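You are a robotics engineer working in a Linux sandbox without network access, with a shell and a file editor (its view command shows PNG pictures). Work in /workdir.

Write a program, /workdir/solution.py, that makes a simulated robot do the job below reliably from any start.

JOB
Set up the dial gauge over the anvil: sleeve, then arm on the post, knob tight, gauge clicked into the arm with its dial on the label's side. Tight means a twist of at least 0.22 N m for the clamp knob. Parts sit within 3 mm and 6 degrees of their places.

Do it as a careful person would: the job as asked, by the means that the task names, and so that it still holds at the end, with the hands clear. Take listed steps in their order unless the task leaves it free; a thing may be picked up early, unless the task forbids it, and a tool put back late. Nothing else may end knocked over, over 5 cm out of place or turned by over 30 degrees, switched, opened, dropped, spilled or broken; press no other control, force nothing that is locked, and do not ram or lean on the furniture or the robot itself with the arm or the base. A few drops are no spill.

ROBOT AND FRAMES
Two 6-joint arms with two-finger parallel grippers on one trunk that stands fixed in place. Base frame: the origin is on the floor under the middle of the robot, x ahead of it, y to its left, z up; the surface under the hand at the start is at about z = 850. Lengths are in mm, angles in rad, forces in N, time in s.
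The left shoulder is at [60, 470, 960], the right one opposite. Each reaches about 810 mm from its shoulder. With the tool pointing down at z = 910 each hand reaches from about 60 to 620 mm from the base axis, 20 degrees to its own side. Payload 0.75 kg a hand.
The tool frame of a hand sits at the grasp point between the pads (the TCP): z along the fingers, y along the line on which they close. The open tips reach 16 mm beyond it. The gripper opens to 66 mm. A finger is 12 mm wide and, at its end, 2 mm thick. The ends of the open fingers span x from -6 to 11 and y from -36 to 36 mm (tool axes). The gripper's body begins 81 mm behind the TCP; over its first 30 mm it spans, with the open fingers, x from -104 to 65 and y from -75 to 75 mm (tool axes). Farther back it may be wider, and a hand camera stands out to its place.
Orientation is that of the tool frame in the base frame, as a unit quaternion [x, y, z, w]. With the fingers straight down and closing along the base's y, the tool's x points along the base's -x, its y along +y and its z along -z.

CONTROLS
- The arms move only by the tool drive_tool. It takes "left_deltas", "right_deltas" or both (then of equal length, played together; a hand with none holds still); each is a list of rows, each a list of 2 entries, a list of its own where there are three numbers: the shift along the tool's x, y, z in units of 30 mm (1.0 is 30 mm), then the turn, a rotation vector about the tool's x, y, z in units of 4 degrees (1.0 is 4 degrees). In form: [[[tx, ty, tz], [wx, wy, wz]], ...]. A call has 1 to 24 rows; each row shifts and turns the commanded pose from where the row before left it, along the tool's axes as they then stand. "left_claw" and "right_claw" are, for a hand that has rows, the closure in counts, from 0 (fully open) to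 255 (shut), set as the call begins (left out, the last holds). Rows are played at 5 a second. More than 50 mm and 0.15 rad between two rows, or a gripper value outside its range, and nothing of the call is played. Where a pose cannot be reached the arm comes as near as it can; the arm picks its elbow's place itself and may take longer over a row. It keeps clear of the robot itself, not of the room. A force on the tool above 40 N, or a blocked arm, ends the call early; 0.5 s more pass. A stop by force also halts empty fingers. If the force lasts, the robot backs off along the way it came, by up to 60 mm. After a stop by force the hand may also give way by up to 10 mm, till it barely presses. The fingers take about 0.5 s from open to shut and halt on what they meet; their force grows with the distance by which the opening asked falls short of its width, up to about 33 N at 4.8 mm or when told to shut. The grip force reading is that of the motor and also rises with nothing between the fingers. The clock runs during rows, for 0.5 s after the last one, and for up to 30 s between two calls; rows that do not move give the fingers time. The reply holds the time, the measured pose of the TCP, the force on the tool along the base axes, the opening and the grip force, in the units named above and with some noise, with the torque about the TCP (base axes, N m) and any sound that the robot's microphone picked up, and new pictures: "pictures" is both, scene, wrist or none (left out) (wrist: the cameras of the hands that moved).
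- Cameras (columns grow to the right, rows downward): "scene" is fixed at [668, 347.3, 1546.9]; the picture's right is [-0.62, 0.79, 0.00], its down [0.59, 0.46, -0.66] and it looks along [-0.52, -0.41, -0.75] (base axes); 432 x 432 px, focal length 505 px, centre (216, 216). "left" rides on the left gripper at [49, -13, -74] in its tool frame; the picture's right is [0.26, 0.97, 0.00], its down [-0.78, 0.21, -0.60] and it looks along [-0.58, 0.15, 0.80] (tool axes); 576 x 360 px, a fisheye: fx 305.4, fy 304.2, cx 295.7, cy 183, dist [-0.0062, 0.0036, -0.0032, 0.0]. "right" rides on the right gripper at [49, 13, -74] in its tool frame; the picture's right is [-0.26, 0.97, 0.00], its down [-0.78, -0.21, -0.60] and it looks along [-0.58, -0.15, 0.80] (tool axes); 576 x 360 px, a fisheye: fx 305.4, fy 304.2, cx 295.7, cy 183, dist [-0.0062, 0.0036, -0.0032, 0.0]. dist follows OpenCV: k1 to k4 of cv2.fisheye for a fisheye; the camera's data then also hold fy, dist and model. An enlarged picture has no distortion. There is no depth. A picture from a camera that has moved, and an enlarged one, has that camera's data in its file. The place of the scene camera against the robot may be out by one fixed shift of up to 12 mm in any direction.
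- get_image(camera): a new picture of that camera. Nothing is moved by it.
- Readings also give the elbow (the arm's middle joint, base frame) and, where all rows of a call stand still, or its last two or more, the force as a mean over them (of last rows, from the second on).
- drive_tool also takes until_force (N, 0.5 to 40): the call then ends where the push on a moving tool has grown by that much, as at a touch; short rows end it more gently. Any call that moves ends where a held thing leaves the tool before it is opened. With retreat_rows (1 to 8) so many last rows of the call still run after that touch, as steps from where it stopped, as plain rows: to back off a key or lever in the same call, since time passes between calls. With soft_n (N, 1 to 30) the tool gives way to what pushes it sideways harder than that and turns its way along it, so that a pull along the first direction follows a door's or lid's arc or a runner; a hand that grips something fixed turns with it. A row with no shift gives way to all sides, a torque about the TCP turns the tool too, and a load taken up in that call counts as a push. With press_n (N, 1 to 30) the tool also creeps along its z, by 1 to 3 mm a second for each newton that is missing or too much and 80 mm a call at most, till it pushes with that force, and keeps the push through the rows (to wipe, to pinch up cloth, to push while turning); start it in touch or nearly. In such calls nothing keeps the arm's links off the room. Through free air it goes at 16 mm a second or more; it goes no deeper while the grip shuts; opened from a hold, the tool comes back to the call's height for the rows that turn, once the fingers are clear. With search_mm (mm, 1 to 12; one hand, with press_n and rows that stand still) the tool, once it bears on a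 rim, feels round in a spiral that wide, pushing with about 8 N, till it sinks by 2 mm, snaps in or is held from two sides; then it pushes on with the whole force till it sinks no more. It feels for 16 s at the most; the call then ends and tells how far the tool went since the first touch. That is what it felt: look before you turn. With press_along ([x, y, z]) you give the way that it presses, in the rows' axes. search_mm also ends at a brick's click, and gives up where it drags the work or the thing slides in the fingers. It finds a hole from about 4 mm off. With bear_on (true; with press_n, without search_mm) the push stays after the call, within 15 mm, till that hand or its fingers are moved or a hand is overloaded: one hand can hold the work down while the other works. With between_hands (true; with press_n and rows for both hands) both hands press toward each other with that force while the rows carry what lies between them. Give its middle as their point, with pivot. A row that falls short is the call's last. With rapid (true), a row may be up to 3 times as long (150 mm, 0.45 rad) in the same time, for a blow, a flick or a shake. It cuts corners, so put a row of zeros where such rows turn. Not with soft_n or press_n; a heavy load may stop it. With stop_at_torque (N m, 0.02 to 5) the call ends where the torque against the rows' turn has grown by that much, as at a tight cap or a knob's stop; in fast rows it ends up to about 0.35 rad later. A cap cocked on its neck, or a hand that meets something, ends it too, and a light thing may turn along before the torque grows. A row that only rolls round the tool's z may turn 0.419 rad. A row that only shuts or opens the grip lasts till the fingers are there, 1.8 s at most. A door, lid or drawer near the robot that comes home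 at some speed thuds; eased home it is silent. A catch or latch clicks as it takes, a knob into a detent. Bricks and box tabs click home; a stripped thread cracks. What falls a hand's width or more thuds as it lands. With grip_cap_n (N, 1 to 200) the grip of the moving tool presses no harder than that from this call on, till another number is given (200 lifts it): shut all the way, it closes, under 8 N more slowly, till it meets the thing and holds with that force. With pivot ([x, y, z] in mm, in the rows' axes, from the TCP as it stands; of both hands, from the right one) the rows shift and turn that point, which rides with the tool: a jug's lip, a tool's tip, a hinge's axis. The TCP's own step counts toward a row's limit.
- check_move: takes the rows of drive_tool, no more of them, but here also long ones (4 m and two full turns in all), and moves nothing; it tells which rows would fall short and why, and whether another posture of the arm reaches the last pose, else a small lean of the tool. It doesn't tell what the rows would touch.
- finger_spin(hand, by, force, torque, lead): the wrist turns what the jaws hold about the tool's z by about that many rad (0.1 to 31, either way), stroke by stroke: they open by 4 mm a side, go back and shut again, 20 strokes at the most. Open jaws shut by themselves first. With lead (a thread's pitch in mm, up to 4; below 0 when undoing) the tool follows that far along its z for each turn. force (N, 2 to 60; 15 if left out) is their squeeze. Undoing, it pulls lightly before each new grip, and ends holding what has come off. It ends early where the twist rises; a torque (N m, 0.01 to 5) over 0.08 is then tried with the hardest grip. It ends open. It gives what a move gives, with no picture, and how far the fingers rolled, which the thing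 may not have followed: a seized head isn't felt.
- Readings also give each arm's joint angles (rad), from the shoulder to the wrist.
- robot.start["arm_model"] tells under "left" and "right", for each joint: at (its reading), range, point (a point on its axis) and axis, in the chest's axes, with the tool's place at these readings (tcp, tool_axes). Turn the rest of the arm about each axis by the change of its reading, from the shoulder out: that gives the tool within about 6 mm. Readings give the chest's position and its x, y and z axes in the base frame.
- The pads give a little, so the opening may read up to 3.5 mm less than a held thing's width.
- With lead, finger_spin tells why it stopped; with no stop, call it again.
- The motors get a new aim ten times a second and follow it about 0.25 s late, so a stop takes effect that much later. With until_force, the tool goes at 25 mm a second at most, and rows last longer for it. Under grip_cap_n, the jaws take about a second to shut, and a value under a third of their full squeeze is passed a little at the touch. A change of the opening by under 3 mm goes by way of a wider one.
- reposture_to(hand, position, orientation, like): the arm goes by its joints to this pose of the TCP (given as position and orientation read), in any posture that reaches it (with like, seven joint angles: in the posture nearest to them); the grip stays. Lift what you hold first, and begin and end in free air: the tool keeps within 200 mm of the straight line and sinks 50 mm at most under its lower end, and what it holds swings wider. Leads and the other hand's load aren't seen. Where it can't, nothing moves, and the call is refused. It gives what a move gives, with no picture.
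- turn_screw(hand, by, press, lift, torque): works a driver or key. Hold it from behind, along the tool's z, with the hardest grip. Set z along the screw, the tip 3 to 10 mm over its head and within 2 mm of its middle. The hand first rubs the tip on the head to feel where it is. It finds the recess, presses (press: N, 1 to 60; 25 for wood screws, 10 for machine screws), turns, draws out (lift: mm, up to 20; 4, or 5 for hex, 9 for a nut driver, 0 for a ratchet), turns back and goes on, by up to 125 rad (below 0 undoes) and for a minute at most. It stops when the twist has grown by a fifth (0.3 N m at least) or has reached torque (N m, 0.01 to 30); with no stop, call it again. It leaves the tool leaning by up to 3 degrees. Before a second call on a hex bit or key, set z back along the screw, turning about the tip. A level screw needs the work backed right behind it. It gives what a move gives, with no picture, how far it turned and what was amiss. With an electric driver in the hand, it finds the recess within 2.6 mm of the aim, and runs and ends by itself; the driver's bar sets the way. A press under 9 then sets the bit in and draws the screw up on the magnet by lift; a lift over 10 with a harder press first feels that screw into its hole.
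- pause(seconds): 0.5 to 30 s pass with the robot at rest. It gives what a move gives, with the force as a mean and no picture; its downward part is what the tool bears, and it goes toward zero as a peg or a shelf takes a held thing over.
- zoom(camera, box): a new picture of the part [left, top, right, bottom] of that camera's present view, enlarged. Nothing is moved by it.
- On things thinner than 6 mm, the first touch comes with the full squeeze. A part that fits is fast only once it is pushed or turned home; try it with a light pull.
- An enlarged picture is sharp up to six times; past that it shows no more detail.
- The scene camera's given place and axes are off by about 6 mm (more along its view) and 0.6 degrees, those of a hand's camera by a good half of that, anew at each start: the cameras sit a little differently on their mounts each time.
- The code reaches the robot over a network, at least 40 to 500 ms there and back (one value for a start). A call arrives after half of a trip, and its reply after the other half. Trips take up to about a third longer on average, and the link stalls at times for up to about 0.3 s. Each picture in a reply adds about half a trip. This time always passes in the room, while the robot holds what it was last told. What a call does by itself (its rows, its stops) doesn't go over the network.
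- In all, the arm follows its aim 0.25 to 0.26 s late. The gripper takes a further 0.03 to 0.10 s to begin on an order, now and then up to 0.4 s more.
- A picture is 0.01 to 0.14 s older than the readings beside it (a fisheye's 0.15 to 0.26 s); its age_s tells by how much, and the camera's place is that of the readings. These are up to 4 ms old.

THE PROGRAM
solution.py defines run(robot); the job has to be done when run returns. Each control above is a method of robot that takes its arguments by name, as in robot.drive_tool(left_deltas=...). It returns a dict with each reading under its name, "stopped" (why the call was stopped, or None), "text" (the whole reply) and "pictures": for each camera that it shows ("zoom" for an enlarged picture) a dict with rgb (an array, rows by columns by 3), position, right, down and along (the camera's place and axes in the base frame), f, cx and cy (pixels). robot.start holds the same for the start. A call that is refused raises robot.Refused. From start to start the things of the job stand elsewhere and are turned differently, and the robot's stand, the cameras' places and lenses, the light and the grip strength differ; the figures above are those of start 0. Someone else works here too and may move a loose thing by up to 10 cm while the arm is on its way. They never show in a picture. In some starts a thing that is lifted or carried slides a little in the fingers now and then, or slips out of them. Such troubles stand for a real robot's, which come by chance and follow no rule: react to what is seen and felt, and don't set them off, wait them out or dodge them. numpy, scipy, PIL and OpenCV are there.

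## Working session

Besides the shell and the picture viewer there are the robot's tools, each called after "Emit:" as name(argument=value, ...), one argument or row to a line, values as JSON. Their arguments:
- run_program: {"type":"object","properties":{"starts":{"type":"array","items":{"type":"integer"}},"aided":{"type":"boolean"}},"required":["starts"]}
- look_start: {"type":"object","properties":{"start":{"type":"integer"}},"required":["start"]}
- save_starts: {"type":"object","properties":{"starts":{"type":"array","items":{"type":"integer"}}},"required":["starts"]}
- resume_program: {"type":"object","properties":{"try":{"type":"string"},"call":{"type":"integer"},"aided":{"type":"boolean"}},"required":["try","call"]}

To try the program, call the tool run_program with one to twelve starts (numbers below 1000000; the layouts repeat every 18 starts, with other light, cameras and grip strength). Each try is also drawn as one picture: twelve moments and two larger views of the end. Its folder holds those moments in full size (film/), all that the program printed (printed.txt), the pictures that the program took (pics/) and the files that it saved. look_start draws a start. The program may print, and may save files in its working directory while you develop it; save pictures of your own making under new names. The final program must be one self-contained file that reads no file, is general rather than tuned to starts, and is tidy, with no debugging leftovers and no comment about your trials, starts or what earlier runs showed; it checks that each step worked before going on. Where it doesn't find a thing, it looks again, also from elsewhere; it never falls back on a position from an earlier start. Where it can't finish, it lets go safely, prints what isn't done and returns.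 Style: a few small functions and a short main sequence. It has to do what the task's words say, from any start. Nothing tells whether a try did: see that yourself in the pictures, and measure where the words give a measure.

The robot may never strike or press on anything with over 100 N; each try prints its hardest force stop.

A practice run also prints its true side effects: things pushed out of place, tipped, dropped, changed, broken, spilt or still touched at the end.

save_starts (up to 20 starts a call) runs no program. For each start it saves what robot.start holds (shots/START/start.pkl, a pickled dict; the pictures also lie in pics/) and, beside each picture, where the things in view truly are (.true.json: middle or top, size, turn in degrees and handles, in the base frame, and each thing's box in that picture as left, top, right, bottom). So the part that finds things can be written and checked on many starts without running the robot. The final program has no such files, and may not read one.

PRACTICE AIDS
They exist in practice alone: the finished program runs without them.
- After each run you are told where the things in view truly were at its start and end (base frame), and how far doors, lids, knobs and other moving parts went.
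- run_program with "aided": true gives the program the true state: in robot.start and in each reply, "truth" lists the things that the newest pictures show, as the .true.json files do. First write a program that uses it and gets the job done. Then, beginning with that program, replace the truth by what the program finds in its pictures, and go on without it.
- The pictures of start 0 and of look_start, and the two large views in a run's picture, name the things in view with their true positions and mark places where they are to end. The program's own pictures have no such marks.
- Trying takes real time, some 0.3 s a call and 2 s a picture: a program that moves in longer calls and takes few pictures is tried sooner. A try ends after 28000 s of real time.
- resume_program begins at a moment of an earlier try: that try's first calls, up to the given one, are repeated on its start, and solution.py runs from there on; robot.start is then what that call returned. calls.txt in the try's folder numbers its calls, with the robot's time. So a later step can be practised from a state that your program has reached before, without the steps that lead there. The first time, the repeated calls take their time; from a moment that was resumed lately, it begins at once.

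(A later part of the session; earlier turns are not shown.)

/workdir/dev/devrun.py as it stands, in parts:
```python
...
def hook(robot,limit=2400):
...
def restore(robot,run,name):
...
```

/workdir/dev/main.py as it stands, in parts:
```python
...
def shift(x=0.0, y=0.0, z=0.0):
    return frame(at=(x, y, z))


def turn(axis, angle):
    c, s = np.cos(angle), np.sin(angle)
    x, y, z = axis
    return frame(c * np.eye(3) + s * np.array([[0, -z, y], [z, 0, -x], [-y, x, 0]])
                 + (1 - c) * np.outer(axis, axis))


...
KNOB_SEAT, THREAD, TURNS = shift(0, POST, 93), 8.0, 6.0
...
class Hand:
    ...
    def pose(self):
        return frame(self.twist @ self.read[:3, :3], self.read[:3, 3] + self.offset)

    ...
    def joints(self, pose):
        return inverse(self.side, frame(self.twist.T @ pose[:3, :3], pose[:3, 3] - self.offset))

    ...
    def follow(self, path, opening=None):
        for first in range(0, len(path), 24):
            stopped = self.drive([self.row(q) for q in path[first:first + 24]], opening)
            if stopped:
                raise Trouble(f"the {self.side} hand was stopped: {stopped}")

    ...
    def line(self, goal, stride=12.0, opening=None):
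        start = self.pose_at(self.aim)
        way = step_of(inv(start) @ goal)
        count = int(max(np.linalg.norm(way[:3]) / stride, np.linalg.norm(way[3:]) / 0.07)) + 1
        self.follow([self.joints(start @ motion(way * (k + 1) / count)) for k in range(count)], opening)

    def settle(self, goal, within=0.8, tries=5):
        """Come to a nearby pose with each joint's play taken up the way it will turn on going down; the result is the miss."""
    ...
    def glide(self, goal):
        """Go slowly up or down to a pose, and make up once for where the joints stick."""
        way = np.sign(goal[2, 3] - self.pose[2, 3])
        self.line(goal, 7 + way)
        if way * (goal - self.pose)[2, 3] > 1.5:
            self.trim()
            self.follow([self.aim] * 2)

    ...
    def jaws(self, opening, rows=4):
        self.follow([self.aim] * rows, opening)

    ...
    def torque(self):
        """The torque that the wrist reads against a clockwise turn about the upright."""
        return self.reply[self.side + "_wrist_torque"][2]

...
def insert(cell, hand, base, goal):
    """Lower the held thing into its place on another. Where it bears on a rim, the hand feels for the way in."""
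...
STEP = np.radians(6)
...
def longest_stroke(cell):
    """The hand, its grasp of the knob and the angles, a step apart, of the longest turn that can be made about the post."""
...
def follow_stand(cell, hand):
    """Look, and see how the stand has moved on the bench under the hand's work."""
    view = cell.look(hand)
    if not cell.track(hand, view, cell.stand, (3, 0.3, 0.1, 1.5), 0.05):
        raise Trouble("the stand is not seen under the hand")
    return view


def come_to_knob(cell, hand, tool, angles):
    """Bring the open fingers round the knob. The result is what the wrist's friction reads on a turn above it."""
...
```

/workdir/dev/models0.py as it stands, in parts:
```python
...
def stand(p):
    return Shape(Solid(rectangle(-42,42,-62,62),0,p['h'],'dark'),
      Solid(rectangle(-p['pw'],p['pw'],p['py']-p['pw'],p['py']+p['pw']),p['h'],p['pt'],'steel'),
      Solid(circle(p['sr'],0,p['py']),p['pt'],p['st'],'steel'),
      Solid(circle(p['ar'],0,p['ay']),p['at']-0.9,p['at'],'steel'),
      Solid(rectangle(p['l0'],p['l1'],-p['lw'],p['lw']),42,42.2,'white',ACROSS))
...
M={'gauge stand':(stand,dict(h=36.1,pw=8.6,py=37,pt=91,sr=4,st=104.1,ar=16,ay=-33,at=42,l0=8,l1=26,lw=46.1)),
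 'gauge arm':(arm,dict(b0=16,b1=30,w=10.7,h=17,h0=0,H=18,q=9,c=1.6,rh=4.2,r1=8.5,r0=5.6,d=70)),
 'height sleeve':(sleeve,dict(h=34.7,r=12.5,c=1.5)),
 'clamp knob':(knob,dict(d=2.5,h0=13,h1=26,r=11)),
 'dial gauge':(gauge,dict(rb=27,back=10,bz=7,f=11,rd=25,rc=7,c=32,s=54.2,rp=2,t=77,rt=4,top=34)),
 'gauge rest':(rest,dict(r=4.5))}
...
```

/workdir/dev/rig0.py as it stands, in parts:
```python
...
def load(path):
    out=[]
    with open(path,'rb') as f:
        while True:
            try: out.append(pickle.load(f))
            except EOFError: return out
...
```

```bash
cd /workdir; export OMP_NUM_THREADS=1 OPENBLAS_NUM_THREADS=1; cat dev/yaws.py; cat tmp/drag.py; timeout 250 python3 dev/yaws.py 032 2>&1 | cut -c1-260
```

```text
"""arm yaw against the stand through a run, and the end places in the stand's frame: python3 dev/yaws.py RUN"""
import sys,glob,re,numpy as np; sys.path.insert(0,'/workdir/dev')
from rig0 import load
def one(d):
    L=load(d+'/log.pkl'); T={}; seq=[]; txt=open(d+'/out.txt').read()
    m=re.search(r'\[(\d+)\] TIGHTEN',txt); p=re.search(r'\[(\d+)\] PULL_TIGHT',txt); c=re.search(r'\[(\d+)\] CHECK_CLAMP',txt)
    if not(m and p and c): return d[-11:]+' -'
    a,b,c=int(m[1]),int(p[1]),int(c[1]); last=None
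    for i,(n,k,r) in enumerate(L):
        tr={t['name']:t for t in (r or {}).get('truth') or []}; T.update(tr)
        if 'gauge arm' in tr and 'gauge stand' in tr and i>a-25:
            y=int(tr['gauge arm']['yaw']-tr['gauge stand']['yaw']); seq.append(('<' if i<a else 't' if i<b else 'P' if i<=c else '>')+str(y))
    s=[x for j,x in enumerate(seq) if j==0 or x!=seq[j-1]]
    S=T['gauge stand']; y=np.radians(S['yaw']+90); R=np.array([[np.cos(y),np.sin(y)],[-np.sin(y),np.cos(y)]])
    g=R@(np.array(T['dial gauge']['centre'][:2])-S['centre'][:2])-(0,-34)
    seen=re.findall(r'see . arm [\d.]+ \d+ \[.* (\S+)\]',txt[txt.index('CHECK_CLAMP'):])[:1]
    return f"{d[-11:]} {' '.join(s)} | seen {seen} gauge off {g.round(1)} z {T['dial gauge']['centre'][2]} yaw {T['dial gauge']['yaw']-S['yaw']} stand {S['centre'][:2]} {S['yaw']}"
if __name__=='__main__':
    import multiprocessing as mp
    with mp.Pool(2) as p:
        for r in p.imap(one,sorted(sum((glob.glob(f'/workdir/runs/{x}*') for x in sys.argv[1:]),[]))): print(r)
import sys,glob,re,numpy as np; sys.path.insert(0,'/workdir/dev')
from rig0 import load
def one(d):
    L=load(d+'/log.pkl'); txt=open(d+'/out.txt').read()
    m=re.search(r'\[(\d+)\] TIGHTEN',txt); c=re.search(r'\[(\d+)\] CHECK_CLAMP',txt)
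    if not(m and c): return ''
    rows=[]; ky=None; tot=0
    for i in range(int(m[1]),int(c[1])+1):
        r=L[i][2] or {}; T={t['name']:t for t in r.get('truth') or []}
        if not all(k in T for k in('gauge arm','gauge stand','clamp knob')) or L[i][0]!='drive_tool': continue
        k=T['clamp knob']['yaw']-T['gauge stand']['yaw']
        if ky is not None: tot+=-((k-ky+180)%360-180)
        ky=k; side='left' if 'left_deltas' in L[i][1] else 'right'
        rows.append((tot,int(T['gauge arm']['yaw']-T['gauge stand']['yaw']),T['gauge arm']['tilt'],r[side+'_wrist_torque'][2]))
    out=[]; last=None
    for t,y,ti,q in rows:
        if tot-t<330 and (t!=last) and (tot-t<45 or not out or (y,ti)!=st): out.append(f'{t-tot:.0f}:{y}/{ti}/{q:.2f}'.replace('0.','.')); st=(y,ti)
        last=t
    return d[-11:]+f' {tot:.0f} '+' '.join(out)
import multiprocessing as mp
with mp.Pool(2) as p:
    for r in p.imap(one,sorted(glob.glob('/workdir/runs/032*'))): print(r)
/032_start4 <0 t0 t-1 t0 t-2 P-3 >-3 | seen ['-2.0'] gauge off [-4.3  0.7] z 954.0 yaw -2.0 stand [404.0, -82.0] -93.0
032_start43 <0 t0 t1 t0 t-1 t0 P0 >0 >1 >2 | seen ['-0.1'] gauge off [ 2.4 -0. ] z 952.0 yaw 0.0 stand [403.0, 17.0] -89.0
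032_start45 <0 t0 t-1 t0 P0 P-1 >-1 >0 | seen ['-0.9'] gauge off [ 0.2 -0.4] z 953.0 yaw -1.0 stand [456.0, 74.0] -82.0
032_start47 <0 t0 t-1 t0 t-1 t0 t-1 t0 t-1 P0 P-1 P-2 >-2 | seen ['-1.2'] gauge off [-2.6  0. ] z 953.0 yaw -1.0 stand [403.0, -76.0] -89.0
032_start49 <0 t0 t-1 t0 t-1 t0 t-1 t0 t1 t0 t1 t0 t1 t0 t2 t1 t0 t2 t3 t2 t1 P1 >1 | seen ['0.2'] gauge off [-0.4 -0.1] z 953.0 yaw 1.0 stand [450.0, -37.0] -86.0
032_start50 <0 t0 t-1 t0 t-1 t0 t-1 t0 t-3 P-3 >-3 | seen ['-0.8'] gauge off [-4.1  0.3] z 954.0 yaw 0.0 stand [405.0, -26.0] -83.0
032_start54 <0 t0 t1 t0 t-1 t-2 P-2 P-3 >-3 | seen ['-2.5'] gauge off [-4.4  0.2] z 954.0 yaw -2.0 stand [401.0, 20.0] -86.0
032_start55 <0 t0 t-1 t-2 P-2 >-2 | seen ['-0.7'] gauge off [-3.  0.] z 953.0 yaw -1.0 stand [455.0, -135.0] -90.0
032_start59 -
032_start60 <0 t0 t-1 t0 t-2 P-2 >-2 | seen ['-0.9'] gauge off [  35.4 -114.6] z 860.0 yaw 58.0 stand [454.0, 116.0] -89.0
032_start66 <0 t0 t-2 P-2 >-2 >0 | seen ['-0.6'] gauge off [ 0.4 -0.7] z 953.0 yaw -1.0 stand [402.0, -20.0] -79.0
032_start69 <0 t0 t-1 t-3 P-3 >-3 | seen ['-1.8'] gauge off [-4.  0.] z 954.0 yaw 1.0 stand [455.0, 114.0] -90.0
```

```bash
cd /workdir; export OMP_NUM_THREADS=1 OPENBLAS_NUM_THREADS=1; timeout 250 python3 tmp/drag.py 2>&1 | cut -c1-420; python3 - <<'E'
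import sys; sys.path.insert(0,'/workdir/dev')
from rig0 import load
L=load('/workdir/runs/035_start50/log.pkl')
print(len(L))
for i,(n,k,r) in enumerate(L):
    T={t['name']:t for t in (r or {}).get('truth') or []}
    if n=='drive_tool' and 'left_deltas' in k and i>44 and 'clamp knob' in T:
        print(i+369,[ (T[x]['centre'],T[x]['yaw'],T[x]['tilt']) for x in('clamp knob','gauge arm','gauge stand') if x in T],r['left_wrist_torque'][2], r.get('heard'))
print({k:v for k,v in T['clamp knob'].items()})
E
```

```text
/032_start4 2185 -306:0/2/.12 -217:0/1/.13 -97:0/0/.12 -85:0/1/.14 -56:0/0/.12 -44:0/0/.14 -38:0/0/.13 -31:0/1/.12 -26:0/1/.15 -20:-2/0/.15 -14:-3/0/.28 -11:-3/0/.31 -8:-3/0/.37 -6:-3/0/.40 -3:-3/0/.41 0:-3/0/.52
032_start43 2160 -309:0/2/.10 -279:-1/2/.10 -189:-1/1/.09 -129:0/1/.11 -87:0/2/.12 -82:0/1/.12 -69:0/0/.10 -51:0/1/.08 -40:0/1/.11 -34:0/1/.13 -28:0/0/.10 -22:0/0/.10 -16:0/0/.30 -13:0/0/.29 -10:0/0/.34 -7:0/0/.40 -4:0/0/.42 -1:0/1/.40 0:0/1/.57
032_start45 2176 -316:0/2/.08 -197:0/1/.11 -76:-1/0/.15 -65:-1/1/.13 -41:-1/0/.17 -35:-1/0/.16 -28:-1/0/.12 -23:-1/0/.13 -17:0/0/.27 -11:0/1/.37 -8:0/1/.40 -5:0/1/.41 -2:-1/1/.43 0:-1/0/.64
032_start47 2162 -324:-1/2/.12 -233:0/2/-.04 -203:0/1/.13 -144:0/2/.13 -113:0/1/.16 -54:-1/1/.12 -48:0/1/.16 -42:0/1/.12 -36:0/0/.09 -30:0/0/.14 -24:-1/0/.11 -18:-1/0/.25 -13:0/1/.33 -10:0/1/.37 -7:-1/1/.42 -4:-1/1/.42 -1:-2/0/.42 0:-2/0/.58
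032_start49 2197 -299:0/2/.05 -281:1/2/.15 -250:0/2/.11 -221:0/1/.09 -172:1/1/.18 -141:0/1/.11 -116:3/1/.17 -110:2/1/.17 -91:2/0/.16 -61:2/1/.14 -50:1/0/.13 -43:1/0/.14 -42:1/0/.09 -36:1/0/.24 -30:1/0/.26 -24:1/0/.25 -18:1/1/.12 -12:1/1/.16 -6:1/0/.25 0:1/0/.66
032_start50 2186 -309:-1/2/.15 -231:-1/1/.06 -118:0/1/.11 -100:0/0/.08 -88:-1/1/.08 -76:0/1/.07 -58:0/0/.08 -40:0/0/.07 -34:0/0/.12 -28:0/1/.10 -23:0/1/.16 -16:-3/0/.23 -11:-3/0/.35 -8:-3/0/.37 -5:-3/0/.45 -3:-3/0/.49 0:-3/0/.53
032_start54 2217 -307:0/2/.07 -277:-1/2/.10 -246:-1/1/.14 -115:-1/0/.10 -108:-2/1/.12 -90:-2/0/.15 -60:-2/1/.25 -49:-2/0/.42 -45:-3/0/.17 -42:-3/0/.20 -39:-3/0/.21 -36:-3/0/.25 -33:-3/0/.29 -31:-3/0/.31 -30:-3/0/.07 -25:-3/0/.36 -22:-3/0/.16 -19:-3/0/.10 -16:-3/0/.14 -13:-3/0/.10 -10:-3/0/.13 -7:-3/0/.13 -4:-3/0/.16 -1:-3/0/.25 0:-3/0/.51
032_start55 2194 -313:0/2/.11 -223:0/1/.09 -193:0/2/.08 -163:0/1/.07 -151:0/2/.10 -145:0/1/.09 -86:0/0/.11 -62:0/1/.09 -50:-1/0/.15 -44:-2/0/.06 -38:-2/0/.13 -32:-2/0/.18 -26:-2/0/.18 -20:-2/0/.13 -14:-2/1/.09 -8:-2/0/.13 -3:-2/0/.49 0:-2/0/.61

032_start60 2204 -324:0/2/.12 -263:-1/2/.13 -203:-1/1/.10 -149:-1/2/.09 -143:-1/1/.14 -89:-1/0/.14 -59:0/1/.11 -47:-2/0/.10 -41:-2/0/.10 -35:-2/0/.16 -29:-2/0/.19 -23:-2/0/.20 -17:-2/0/.08 -11:-2/1/.11 -5:-2/0/.13 0:-2/0/.52
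032_start66 2175 -312:0/2/.15 -194:0/1/.10 -165:0/2/.11 -159:0/1/.14 -117:0/2/.12 -111:0/1/.14 -59:0/0/.15 -41:0/0/.14 -35:0/0/.12 -29:0/1/.16 -23:0/1/.14 -17:-2/0/.15 -11:-2/0/.14 -5:-2/0/.14 0:-2/0/.65
032_start69 2200 -321:0/2/.15 -231:0/1/.12 -201:0/2/.12 -171:0/1/.12 -153:0/2/.08 -148:0/1/.10 -106:0/2/.14 -100:0/1/.11 -88:0/0/.12 -64:0/1/.15 -52:-1/0/.14 -40:-1/0/.11 -34:-1/0/.17 -28:-1/0/.18 -22:-1/0/.17 -16:-1/1/.11 -10:-1/1/.16 -4:-3/0/.25 0:-3/0/.56
89
414 [([401.0, 12.0, 956.0], -42.0, 0), ([405.0, -21.0, 934.0], -82.0, 0), ([406.0, -26.0, 902.0], -83.0, 0)] -0.04 None
416 [([401.0, 12.0, 956.0], -42.0, 0), ([405.0, -21.0, 934.0], -82.0, 0), ([406.0, -26.0, 902.0], -83.0, 0)] -0.06 None
417 [([401.0, 12.0, 956.0], -42.0, 0), ([405.0, -21.0, 934.0], -82.0, 0), ([406.0, -26.0, 902.0], -83.0, 0)] 0.02 None
418 [([401.0, 12.0, 956.0], -42.0, 0), ([405.0, -21.0, 934.0], -82.0, 0), ([406.0, -26.0, 902.0], -83.0, 0)] -0.05 None
419 [([401.0, 12.0, 956.0], -46.0, 0), ([405.0, -21.0, 934.0], -82.0, 0), ([406.0, -26.0, 902.0], -83.0, 0)] 0.5 None
420 [([401.0, 12.0, 956.0], -46.0, 0), ([405.0, -21.0, 934.0], -82.0, 0), ([406.0, -26.0, 902.0], -83.0, 0)] 0.54 None
421 [([401.0, 12.0, 956.0], -46.0, 0), ([405.0, -21.0, 934.0], -82.0, 0), ([406.0, -26.0, 902.0], -83.0, 0)] 0.44 None
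422 [([401.0, 12.0, 956.0], -47.0, 0), ([405.0, -21.0, 934.0], -82.0, 0), ([406.0, -26.0, 902.0], -83.0, 0)] 0.41 None
423 [([401.0, 12.0, 956.0], -47.0, 0), ([405.0, -21.0, 934.0], -82.0, 0), ([406.0, -26.0, 902.0], -83.0, 0)] 0.47 None
424 [([401.0, 12.0, 956.0], -47.0, 0), ([405.0, -21.0, 934.0], -82.0, 0), ([406.0, -26.0, 902.0], -83.0, 0)] 0.38 None
425 [([401.0, 12.0, 956.0], -47.0, 0), ([405.0, -21.0, 934.0], -82.0, 0), ([406.0, -26.0, 902.0], -83.0, 0)] 0.33 None
426 [([401.0, 12.0, 956.0], -48.0, 0), ([405.0, -21.0, 934.0], -82.0, 0), ([406.0, -26.0, 902.0], -83.0, 0)] 0.36 None
427 [([401.0, 12.0, 956.0], -48.0, 0), ([405.0, -21.0, 934.0], -82.0, 0), ([406.0, -26.0, 902.0], -83.0, 0)] 0.46 None
428 [([401.0, 12.0, 956.0], -49.0, 0), ([405.0, -22.0, 934.0], -82.0, 0), ([406.0, -26.0, 902.0], -83.0, 0)] 0.5 None
429 [([401.0, 12.0, 956.0], -50.0, 0), ([405.0, -22.0, 934.0], -82.0, 0), ([406.0, -26.0, 902.0], -83.0, 0)] 0.41 None
430 [([401.0, 12.0, 956.0], -52.0, 0), ([405.0, -22.0, 934.0], -82.0, 0), ([406.0, -26.0, 902.0], -83.0, 0)] 0.45 None
431 [([401.0, 12.0, 956.0], -54.0, 0), ([405.0, -22.0, 934.0], -82.0, 0), ([406.0, -26.0, 902.0], -83.0, 0)] 0.46 None
432 [([401.0, 12.0, 956.0], -54.0, 0), ([405.0, -21.0, 934.0], -82.0, 0), ([406.0, -26.0, 902.0], -83.0, 0)] 0.03 None
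433 [([401.0, 12.0, 956.0], -54.0, 0), ([405.0, -21.0, 934.0], -82.0, 0), ([406.0, -26.0, 902.0], -83.0, 0)] -0.09 None
435 [([401.0, 12.0, 956.0], -54.0, 0), ([405.0, -21.0, 934.0], -82.0, 0), ([406.0, -26.0, 902.0], -83.0, 0)] -0.09 None
436 [([401.0, 12.0, 956.0], -54.0, 0), ([405.0, -21.0, 934.0], -82.0, 0), ([406.0, -26.0, 902.0], -83.0, 0)] -0.1 None
437 [([401.0, 12.0, 956.0], -54.0, 0), ([405.0, -21.0, 934.0], -82.0, 0), ([406.0, -26.0, 902.0], -83.0, 0)] -0.11 None
438 [([401.0, 12.0, 956.0], -54.0, 0), ([405.0, -21.0, 934.0], -82.0, 0), ([406.0, -26.0, 902.0], -83.0, 0)] -0.11 None
439 [([401.0, 12.0, 956.0], -54.0, 0), ([405.0, -22.0, 934.0], -82.0, 0), ([406.0, -26.0, 902.0], -83.0, 0)] 0.51 None
440 [([401.0, 12.0, 956.0], -55.0, 0), ([405.0, -22.0, 934.0], -82.0, 0), ([406.0, -26.0, 902.0], -83.0, 0)] 0.45 None
441 [([401.0, 12.0, 956.0], -57.0, 0), ([405.0, -21.0, 934.0], -83.0, 1), ([406.0, -26.0, 902.0], -83.0, 0)] 0.1 None
442 [([401.0, 12.0, 956.0], -59.0, 0), ([405.0, -21.0, 934.0], -83.0, 1), ([406.0, -26.0, 902.0], -83.0, 0)] 0.11 None
443 [([401.0, 12.0, 956.0], -61.0, 0), ([405.0, -21.0, 934.0], -83.0, 1), ([406.0, -26.0, 902.0], -83.0, 0)] 0.1 None
444 [([401.0, 12.0, 956.0], -63.0, 0), ([404.0, -21.0, 934.0], -84.0, 1), ([406.0, -26.0, 902.0], -83.0, 0)] 0.13 None
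445 [([401.0, 12.0, 956.0], -65.0, 0), ([404.0, -21.0, 934.0], -84.0, 0), ([406.0, -26.0, 902.0], -83.0, 0)] 0.14 None
446 [([401.0, 12.0, 956.0], -67.0, 0), ([404.0, -22.0, 934.0], -84.0, 0), ([406.0, -26.0, 902.0], -83.0, 0)] 0.13 None
447 [([401.0, 12.0, 956.0], -69.0, 0), ([404.0, -22.0, 934.0], -84.0, 0), ([406.0, -26.0, 902.0], -83.0, 0)] 0.15 None
448 [([401.0, 12.0, 956.0], -71.0, 0), ([404.0, -22.0, 934.0], -84.0, 0), ([406.0, -26.0, 902.0], -83.0, 0)] 0.27 None
449 [([401.0, 12.0, 956.0], -72.0, 0), ([404.0, -22.0, 934.0], -84.0, 0), ([406.0, -26.0, 902.0], -83.0, 0)] 0.49 None
450 [([401.0, 12.0, 956.0], -72.0, 0), ([404.0, -22.0, 934.0], -84.0, 0), ([406.0, -26.0, 902.0], -83.0, 0)] 0.53 None
451 [([401.0, 12.0, 956.0], -73.0, 0), ([404.0, -21.0, 934.0], -84.0, 0), ([406.0, -26.0, 902.0], -83.0, 0)] 0.61 None
452 [([401.0, 12.0, 956.0], -73.0, 0), ([404.0, -21.0, 934.0], -84.0, 0), ([406.0, -26.0, 902.0], -83.0, 0)] 0.11 None
453 [([401.0, 12.0, 956.0], -73.0, 0), ([404.0, -21.0, 934.0], -84.0, 0), ([406.0, -26.0, 902.0], -83.0, 0)] -0.1 None
454 [([401.0, 12.0, 956.0], -73.0, 0), ([404.0, -21.0, 934.0], -84.0, 0), ([406.0, -26.0, 902.0], -83.0, 0)] -0.04 None
455 [([401.0, 12.0, 956.0], -73.0, 0), ([404.0, -21.0, 934.0], -84.0, 0), ([406.0, -26.0, 902.0], -83.0, 0)] -0.07 None
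456 [([401.0, 12.0, 956.0], -73.0, 0), ([404.0, -21.0, 934.0], -84.0, 0), ([406.0, -26.0, 902.0], -83.0, 0)] -0.03 None
{'name': 'clamp knob', 'centre': [401.0, 12.0, 956.0], 'size': [34.0, 34.0, 27.0], 'yaw': -73.0, 'tilt': 0, 'foot_top_z': [943.0, 970.0]}
```

```bash
cd /workdir; export OMP_NUM_THREADS=1 OPENBLAS_NUM_THREADS=1; python3 - <<'E'
import sys; sys.path.insert(0,'/workdir/dev')
from rig0 import load
L=load('/workdir/runs/033_start43/log.pkl')
print(len(L))
for i,(n,k,r) in enumerate(L):
    T={t['name']:t for t in (r or {}).get('truth') or []}
    s='left' if 'left_deltas' in k else 'right'
    if n=='drive_tool' and 'clamp knob' in T and r[s+'_width']<40:
        print(i,s,[ (T[x]['yaw'],T[x]['tilt']) for x in('clamp knob','gauge arm','gauge stand') if x in T],r[s+'_wrist_torque'][2],r[s+'_width'],r[s+'_grasp_force'],r[s+'_contact_force'], r.get('heard'))
E
cat runs/033_start43/solution.py
```

```text
84
79 left [(-154.0, 0), (-88.0, 1), (-89.0, 0)] 0.16 32.4 25.6 [4.6, -4.7, -0.8] None
80 left [(-154.0, 0), (-88.0, 1), (-89.0, 0)] 0.51 32.4 25.6 [9.1, -10.1, 6.2] None
81 left [(-154.0, 0), (-88.0, 1), (-89.0, 0)] 0.7 32.4 25.8 [-0.3, -2.3, 0.1] None
import sys; sys.path.insert(0,'/workdir/dev')
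import devrun, main as M
from main import *
def run(robot):
    R=devrun.hook(robot,900)
    import os
    cell=devrun.restore(R,'032_start'+os.getcwd().split('start')[-1],'fit_partgauge')
    h=max(cell.hands,key=lambda h:h.pose[0,3]); M.swing(cell,h)
    M.persist(cell,M.fit_gauge)
    h=next(h for h in cell.hands if h.clicked)
    M.swing(cell,h)
    # tightness probe
    cell.mount(cell.gauge,cell.gauge.seat)
    try:
        hand,grasp,angles=M.longest_stroke(cell)
        tool=lambda angle,above=0.: cell.stand.pose@KNOB_SEAT@shift(z=above)@turn(Z,-angle)@grasp
        tq=M.come_to_knob(cell,hand,tool,angles); devrun.say('idle',np.median(tq))
        hand.settle(tool(angles[0]),1,3); hand.jaws(0)
        for k in range(1,16):
            hand.follow([hand.joints(tool(angles[0]+k*STEP/2,-8))]*2)
            devrun.say('probe',k*3,hand.torque(),devrun.truth_of('knob'),devrun.truth_of('arm'),devrun.truth_of('stand'))
            if hand.torque()>np.median(tq)+.45: break
        hand.jaws(49); hand.glide(shift(z=80)@hand.pose)
    except Trouble as t: print(t)
```

```bash
cd /workdir; grep -n -E "checkpoint" runs/032_start43/out.txt; cp solution.py tmp/sol_035.py; cat > solution.py <<'E'
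import sys; sys.path.insert(0,'/workdir/dev')
import devrun, main as M
from main import *
def run(robot):
    R=devrun.hook(robot,600)
    import os
    cell=devrun.restore(R,'032_start'+os.getcwd().split('start')[-1],'check_clamp')
    cell.turns_left=0
    hand,grasp,angles=M.longest_stroke(cell)
    tool=lambda angle,above=0.: cell.stand.pose@KNOB_SEAT@shift(z=above)@turn(Z,-angle)@grasp
    tq=M.come_to_knob(cell,hand,tool,angles); idle=np.median(tq); print('idle',idle)
    T=devrun.TRUTH
    for limit in (.56,.56,.56,.56,.7,.7,.7,.9,.9):
        hand.settle(tool(angles[0]),1,3); hand.jaws(0); rows=[]
        for k in range(1,16):
            hand.line(tool(angles[0]+k*STEP/3,-9))
            rows.append(f"{T['knob']['yaw']-T['stand']['yaw']:.0f}:{hand.torque()-idle:.2f}"+(hand.reply.get('heard') or ''))
            if hand.torque()-idle>limit: break
        print(limit,' '.join(rows),'arm',T['arm']['yaw']-T['stand']['yaw'],T['arm']['tilt'],'stand',T['stand']['yaw'],T['stand']['centre'],flush=True)
        hand.jaws(49); hand.follow([hand.joints(tool(a)) for a in angles[k//3::-1]])
        M.follow_stand(cell,hand)
    hand.glide(shift(z=80)@hand.pose)
E
```

```text
33:[18] checkpoint fit_partsleeve
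87:[51] checkpoint fit_partarm
147:[88] checkpoint fit_partknob
200:[119] checkpoint tighten
380:[294] checkpoint check_clamp
394:[297] checkpoint fit_partgauge
```

Emit:
resume_program(
  try="032_start43",
  call=294,
  aided=true,
)

```text
start 43: the program ran to its end; ended at 849 s after 183 calls; force stops 0; side effects: none; picture: runs/036_start43/film.png
truly, at the start (base frame, mm): height sleeve middle [354.0, 181.0, 867.0], turned -174.0 degrees; gauge arm middle [297.0, 1.0, 859.0], turned 87.0 degrees; clamp knob middle [284.0, -133.0, 863.0], turned 158.0 degrees; dial gauge middle [266.0, 93.0, 860.0], turned 108.0 degrees; gauge rest middle [402.0, -134.0, 876.0], turned -114.0 degrees; gauge stand middle [405.0, 15.0, 902.0], turned -90.0 degrees; parts scale tare button middle [514.0, 145.0, 869.0], slid to -0.0 (shut 0.0, open 2.0); lot card middle [535.0, 35.0, 851.0], turned -86.0 degrees; ink pad middle [600.0, -100.0, 858.0], turned -90.0 degrees; parts scale middle [600.0, 200.0, 859.0], turned -90.0 degrees; gap gauge middle [550.0, 348.0, 882.0], turned -82.0 degrees; granite surface plate middle [550.0, 380.0, 865.0], turned -90.0 degrees
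truly, at the end (base frame, mm): height sleeve middle [402.0, 55.0, 907.0], turned 134.0 degrees; gauge arm middle [403.0, 22.0, 934.0], turned -90.0 degrees; clamp knob middle [403.0, 55.0, 956.0], turned -155.0 degrees; dial gauge middle [266.0, 93.0, 860.0], turned 108.0 degrees; gauge stand middle [403.0, 17.0, 902.0], turned -90.0 degrees; parts scale tare button middle [514.0, 145.0, 869.0], slid to -0.0 (shut 0.0, open 2.0); lot card middle [535.0, 35.0, 851.0], turned -86.0 degrees; gauge rest middle [402.0, -134.0, 876.0], turned -114.0 degrees; ink pad middle [600.0, -100.0, 858.0], turned -90.0 degrees; parts scale middle [600.0, 200.0, 859.0], turned -90.0 degrees; sponge middle [700.0, 30.0, 866.0]; gap gauge middle [550.0, 348.0, 882.0], turned -82.0 degrees; granite surface plate middle [550.0, 380.0, 865.0], turned -90.0 degrees; gauge block middle [520.0, 420.0, 884.0], turned -90.0 degrees; gauge block middle [547.0, 420.0, 884.0], turned -87.0 degrees; gauge block middle [574.0, 420.0, 884.0], turned -84.0 degrees
truly, parts that move: parts scale tare button slides from 0 (shut) to 2 (open) mm: -0 at the start, -0 to -0 on the way, -0 at the end
idle 0.07
0.56 -65:0.45 -65:0.49 -65:0.41 -65:0.39 -65:0.39 -65:0.29 -65:0.35 -65:0.41 -65:0.53 -65:0.58 arm 1.0 1 stand -89.0 [403.0, 17.0, 902.0]
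0.56 -65:0.46 -65:0.43 -65:0.53 -65:0.39 -65:0.42 -65:0.39 -65:0.44 -65:0.44 -65:0.52 -65:0.40 -65:0.64 arm 0.0 1 stand -89.0 [403.0, 17.0, 902.0]
0.56 -65:0.51 -65:0.50 -65:0.46 -65:0.42 -65:0.39 -65:0.31 -65:0.37 -65:0.41 -65:0.42 -65:0.42 -65:0.59 arm 0.0 1 stand -89.0 [403.0, 17.0, 902.0]
0.56 -65:0.46 -65:0.43 -65:0.44 -65:0.39 -65:0.37 -65:0.34 -65:0.43 -65:0.48 -65:0.55 -65:0.64 arm 0.0 1 stand -89.0 [403.0, 17.0, 902.0]
0.7 -65:0.50 -65:0.52 -65:0.46 -65:0.47 -65:0.44 -65:0.40 -65:0.35 -65:0.41 -65:0.56 -65:0.62 -65:0.67 -65:0.31 -65:0.57 -65:0.31 -65:0.50 arm 0.0 1 stand -89.0 [403.0, 17.0, 902.0]
0.7 -65:0.52 -65:0.48 -65:0.47 -65:0.43 -65:0.42 -65:0.31 -65:0.40 -65:0.42 -65:0.55 -65:0.62 -65:0.64 -65:0.58 -65:0.53 -65:0.42 -65:0.45 arm 0.0 1 stand -89.0 [403.0, 17.0, 902.0]
0.7 -65:0.46 -65:0.42 -65:0.47 -65:0.47 -65:0.42 -65:0.33 -65:0.14 -66:0.45 -66:0.53 -66:0.58 -66:0.61 -66:0.66 -66:0.63 -66:0.59 -66:0.57 arm 0.0 1 stand -89.0 [403.0, 17.0, 902.0]
0.9 -66:0.45 -66:0.47 -66:0.45 -66:0.45 -66:0.36 -66:0.29 -66:0.36 -66:0.44 -66:0.54 -66:0.61 -65:0.70 -65:0.50 -65:0.47 -65:0.47 -65:0.46 arm 0.0 1 stand -90.0 [403.0, 17.0, 902.0]
0.9 -65:0.46 -65:0.47 -65:0.44 -65:0.41 -65:0.44 -65:0.34 -65:0.36 -65:0.47 -65:0.55 -65:0.63 -65:0.66 -65:0.55 -65:0.57 -65:0.45 -65:0.47 arm 0.0 1 stand -90.0 [403.0, 17.0, 902.0]
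```

```bash
ps aux --sort=-%cpu | head -5 | cut -c1-200; ls -l --time-style=full-iso /workdir/runs/036_start43/ | cut -c30-; df -h /workdir | tail -1; cd /workdir; cat dev/ed.py
```

```text
USER       PID %CPU %MEM    VSZ   RSS TTY      STAT START   TIME COMMAND
root      5665  0.3  0.0      0     0 ?        I    Dec23   1:21 [kdamond.0]
root         1  0.2  0.3  65992 13972 ?        S<Ll Dec23   3:19 /process_api --firecracker-init --addr 0.0.0.0:2024 --max-ws-buffer-size 32768 --block-local-connections --log-vsock-port 5002 --contro
root     11698  0.0  0.0      0     0 ?        I    05:01   0:00 [kworker/1:1-virtio_vsock]

0518 1970-01-01 00:00:00.000000000 +0000 calls.txt
4096 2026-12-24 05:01:14.342329940 +0000 film
8487 1970-01-01 00:00:00.000000000 +0000 film.png
6365 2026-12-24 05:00:40.942595924 +0000 log.pkl
7323 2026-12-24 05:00:40.942595924 +0000 out.txt
4096 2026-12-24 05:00:37.242328584 +0000 ov
4096 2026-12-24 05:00:37.212965996 +0000 pics
1490 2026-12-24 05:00:28.374328260 +0000 printed.txt
1175 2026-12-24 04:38:29.159646954 +0000 solution.py
/dev/vda        252G  6.7G   75G   9% /
import os; os.chdir('/workdir')
def sub(path, old, new):
    s=open(path).read(); assert s.count(old)==1,(path,old,s.count(old)); open(path,'w').write(s.replace(old,new))
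def between(path, a, b, new):
    s=open(path).read(); i=s.index(a); j=s.index(b,i) if b else len(s); open(path,'w').write(s[:i]+new+s[j:])
```

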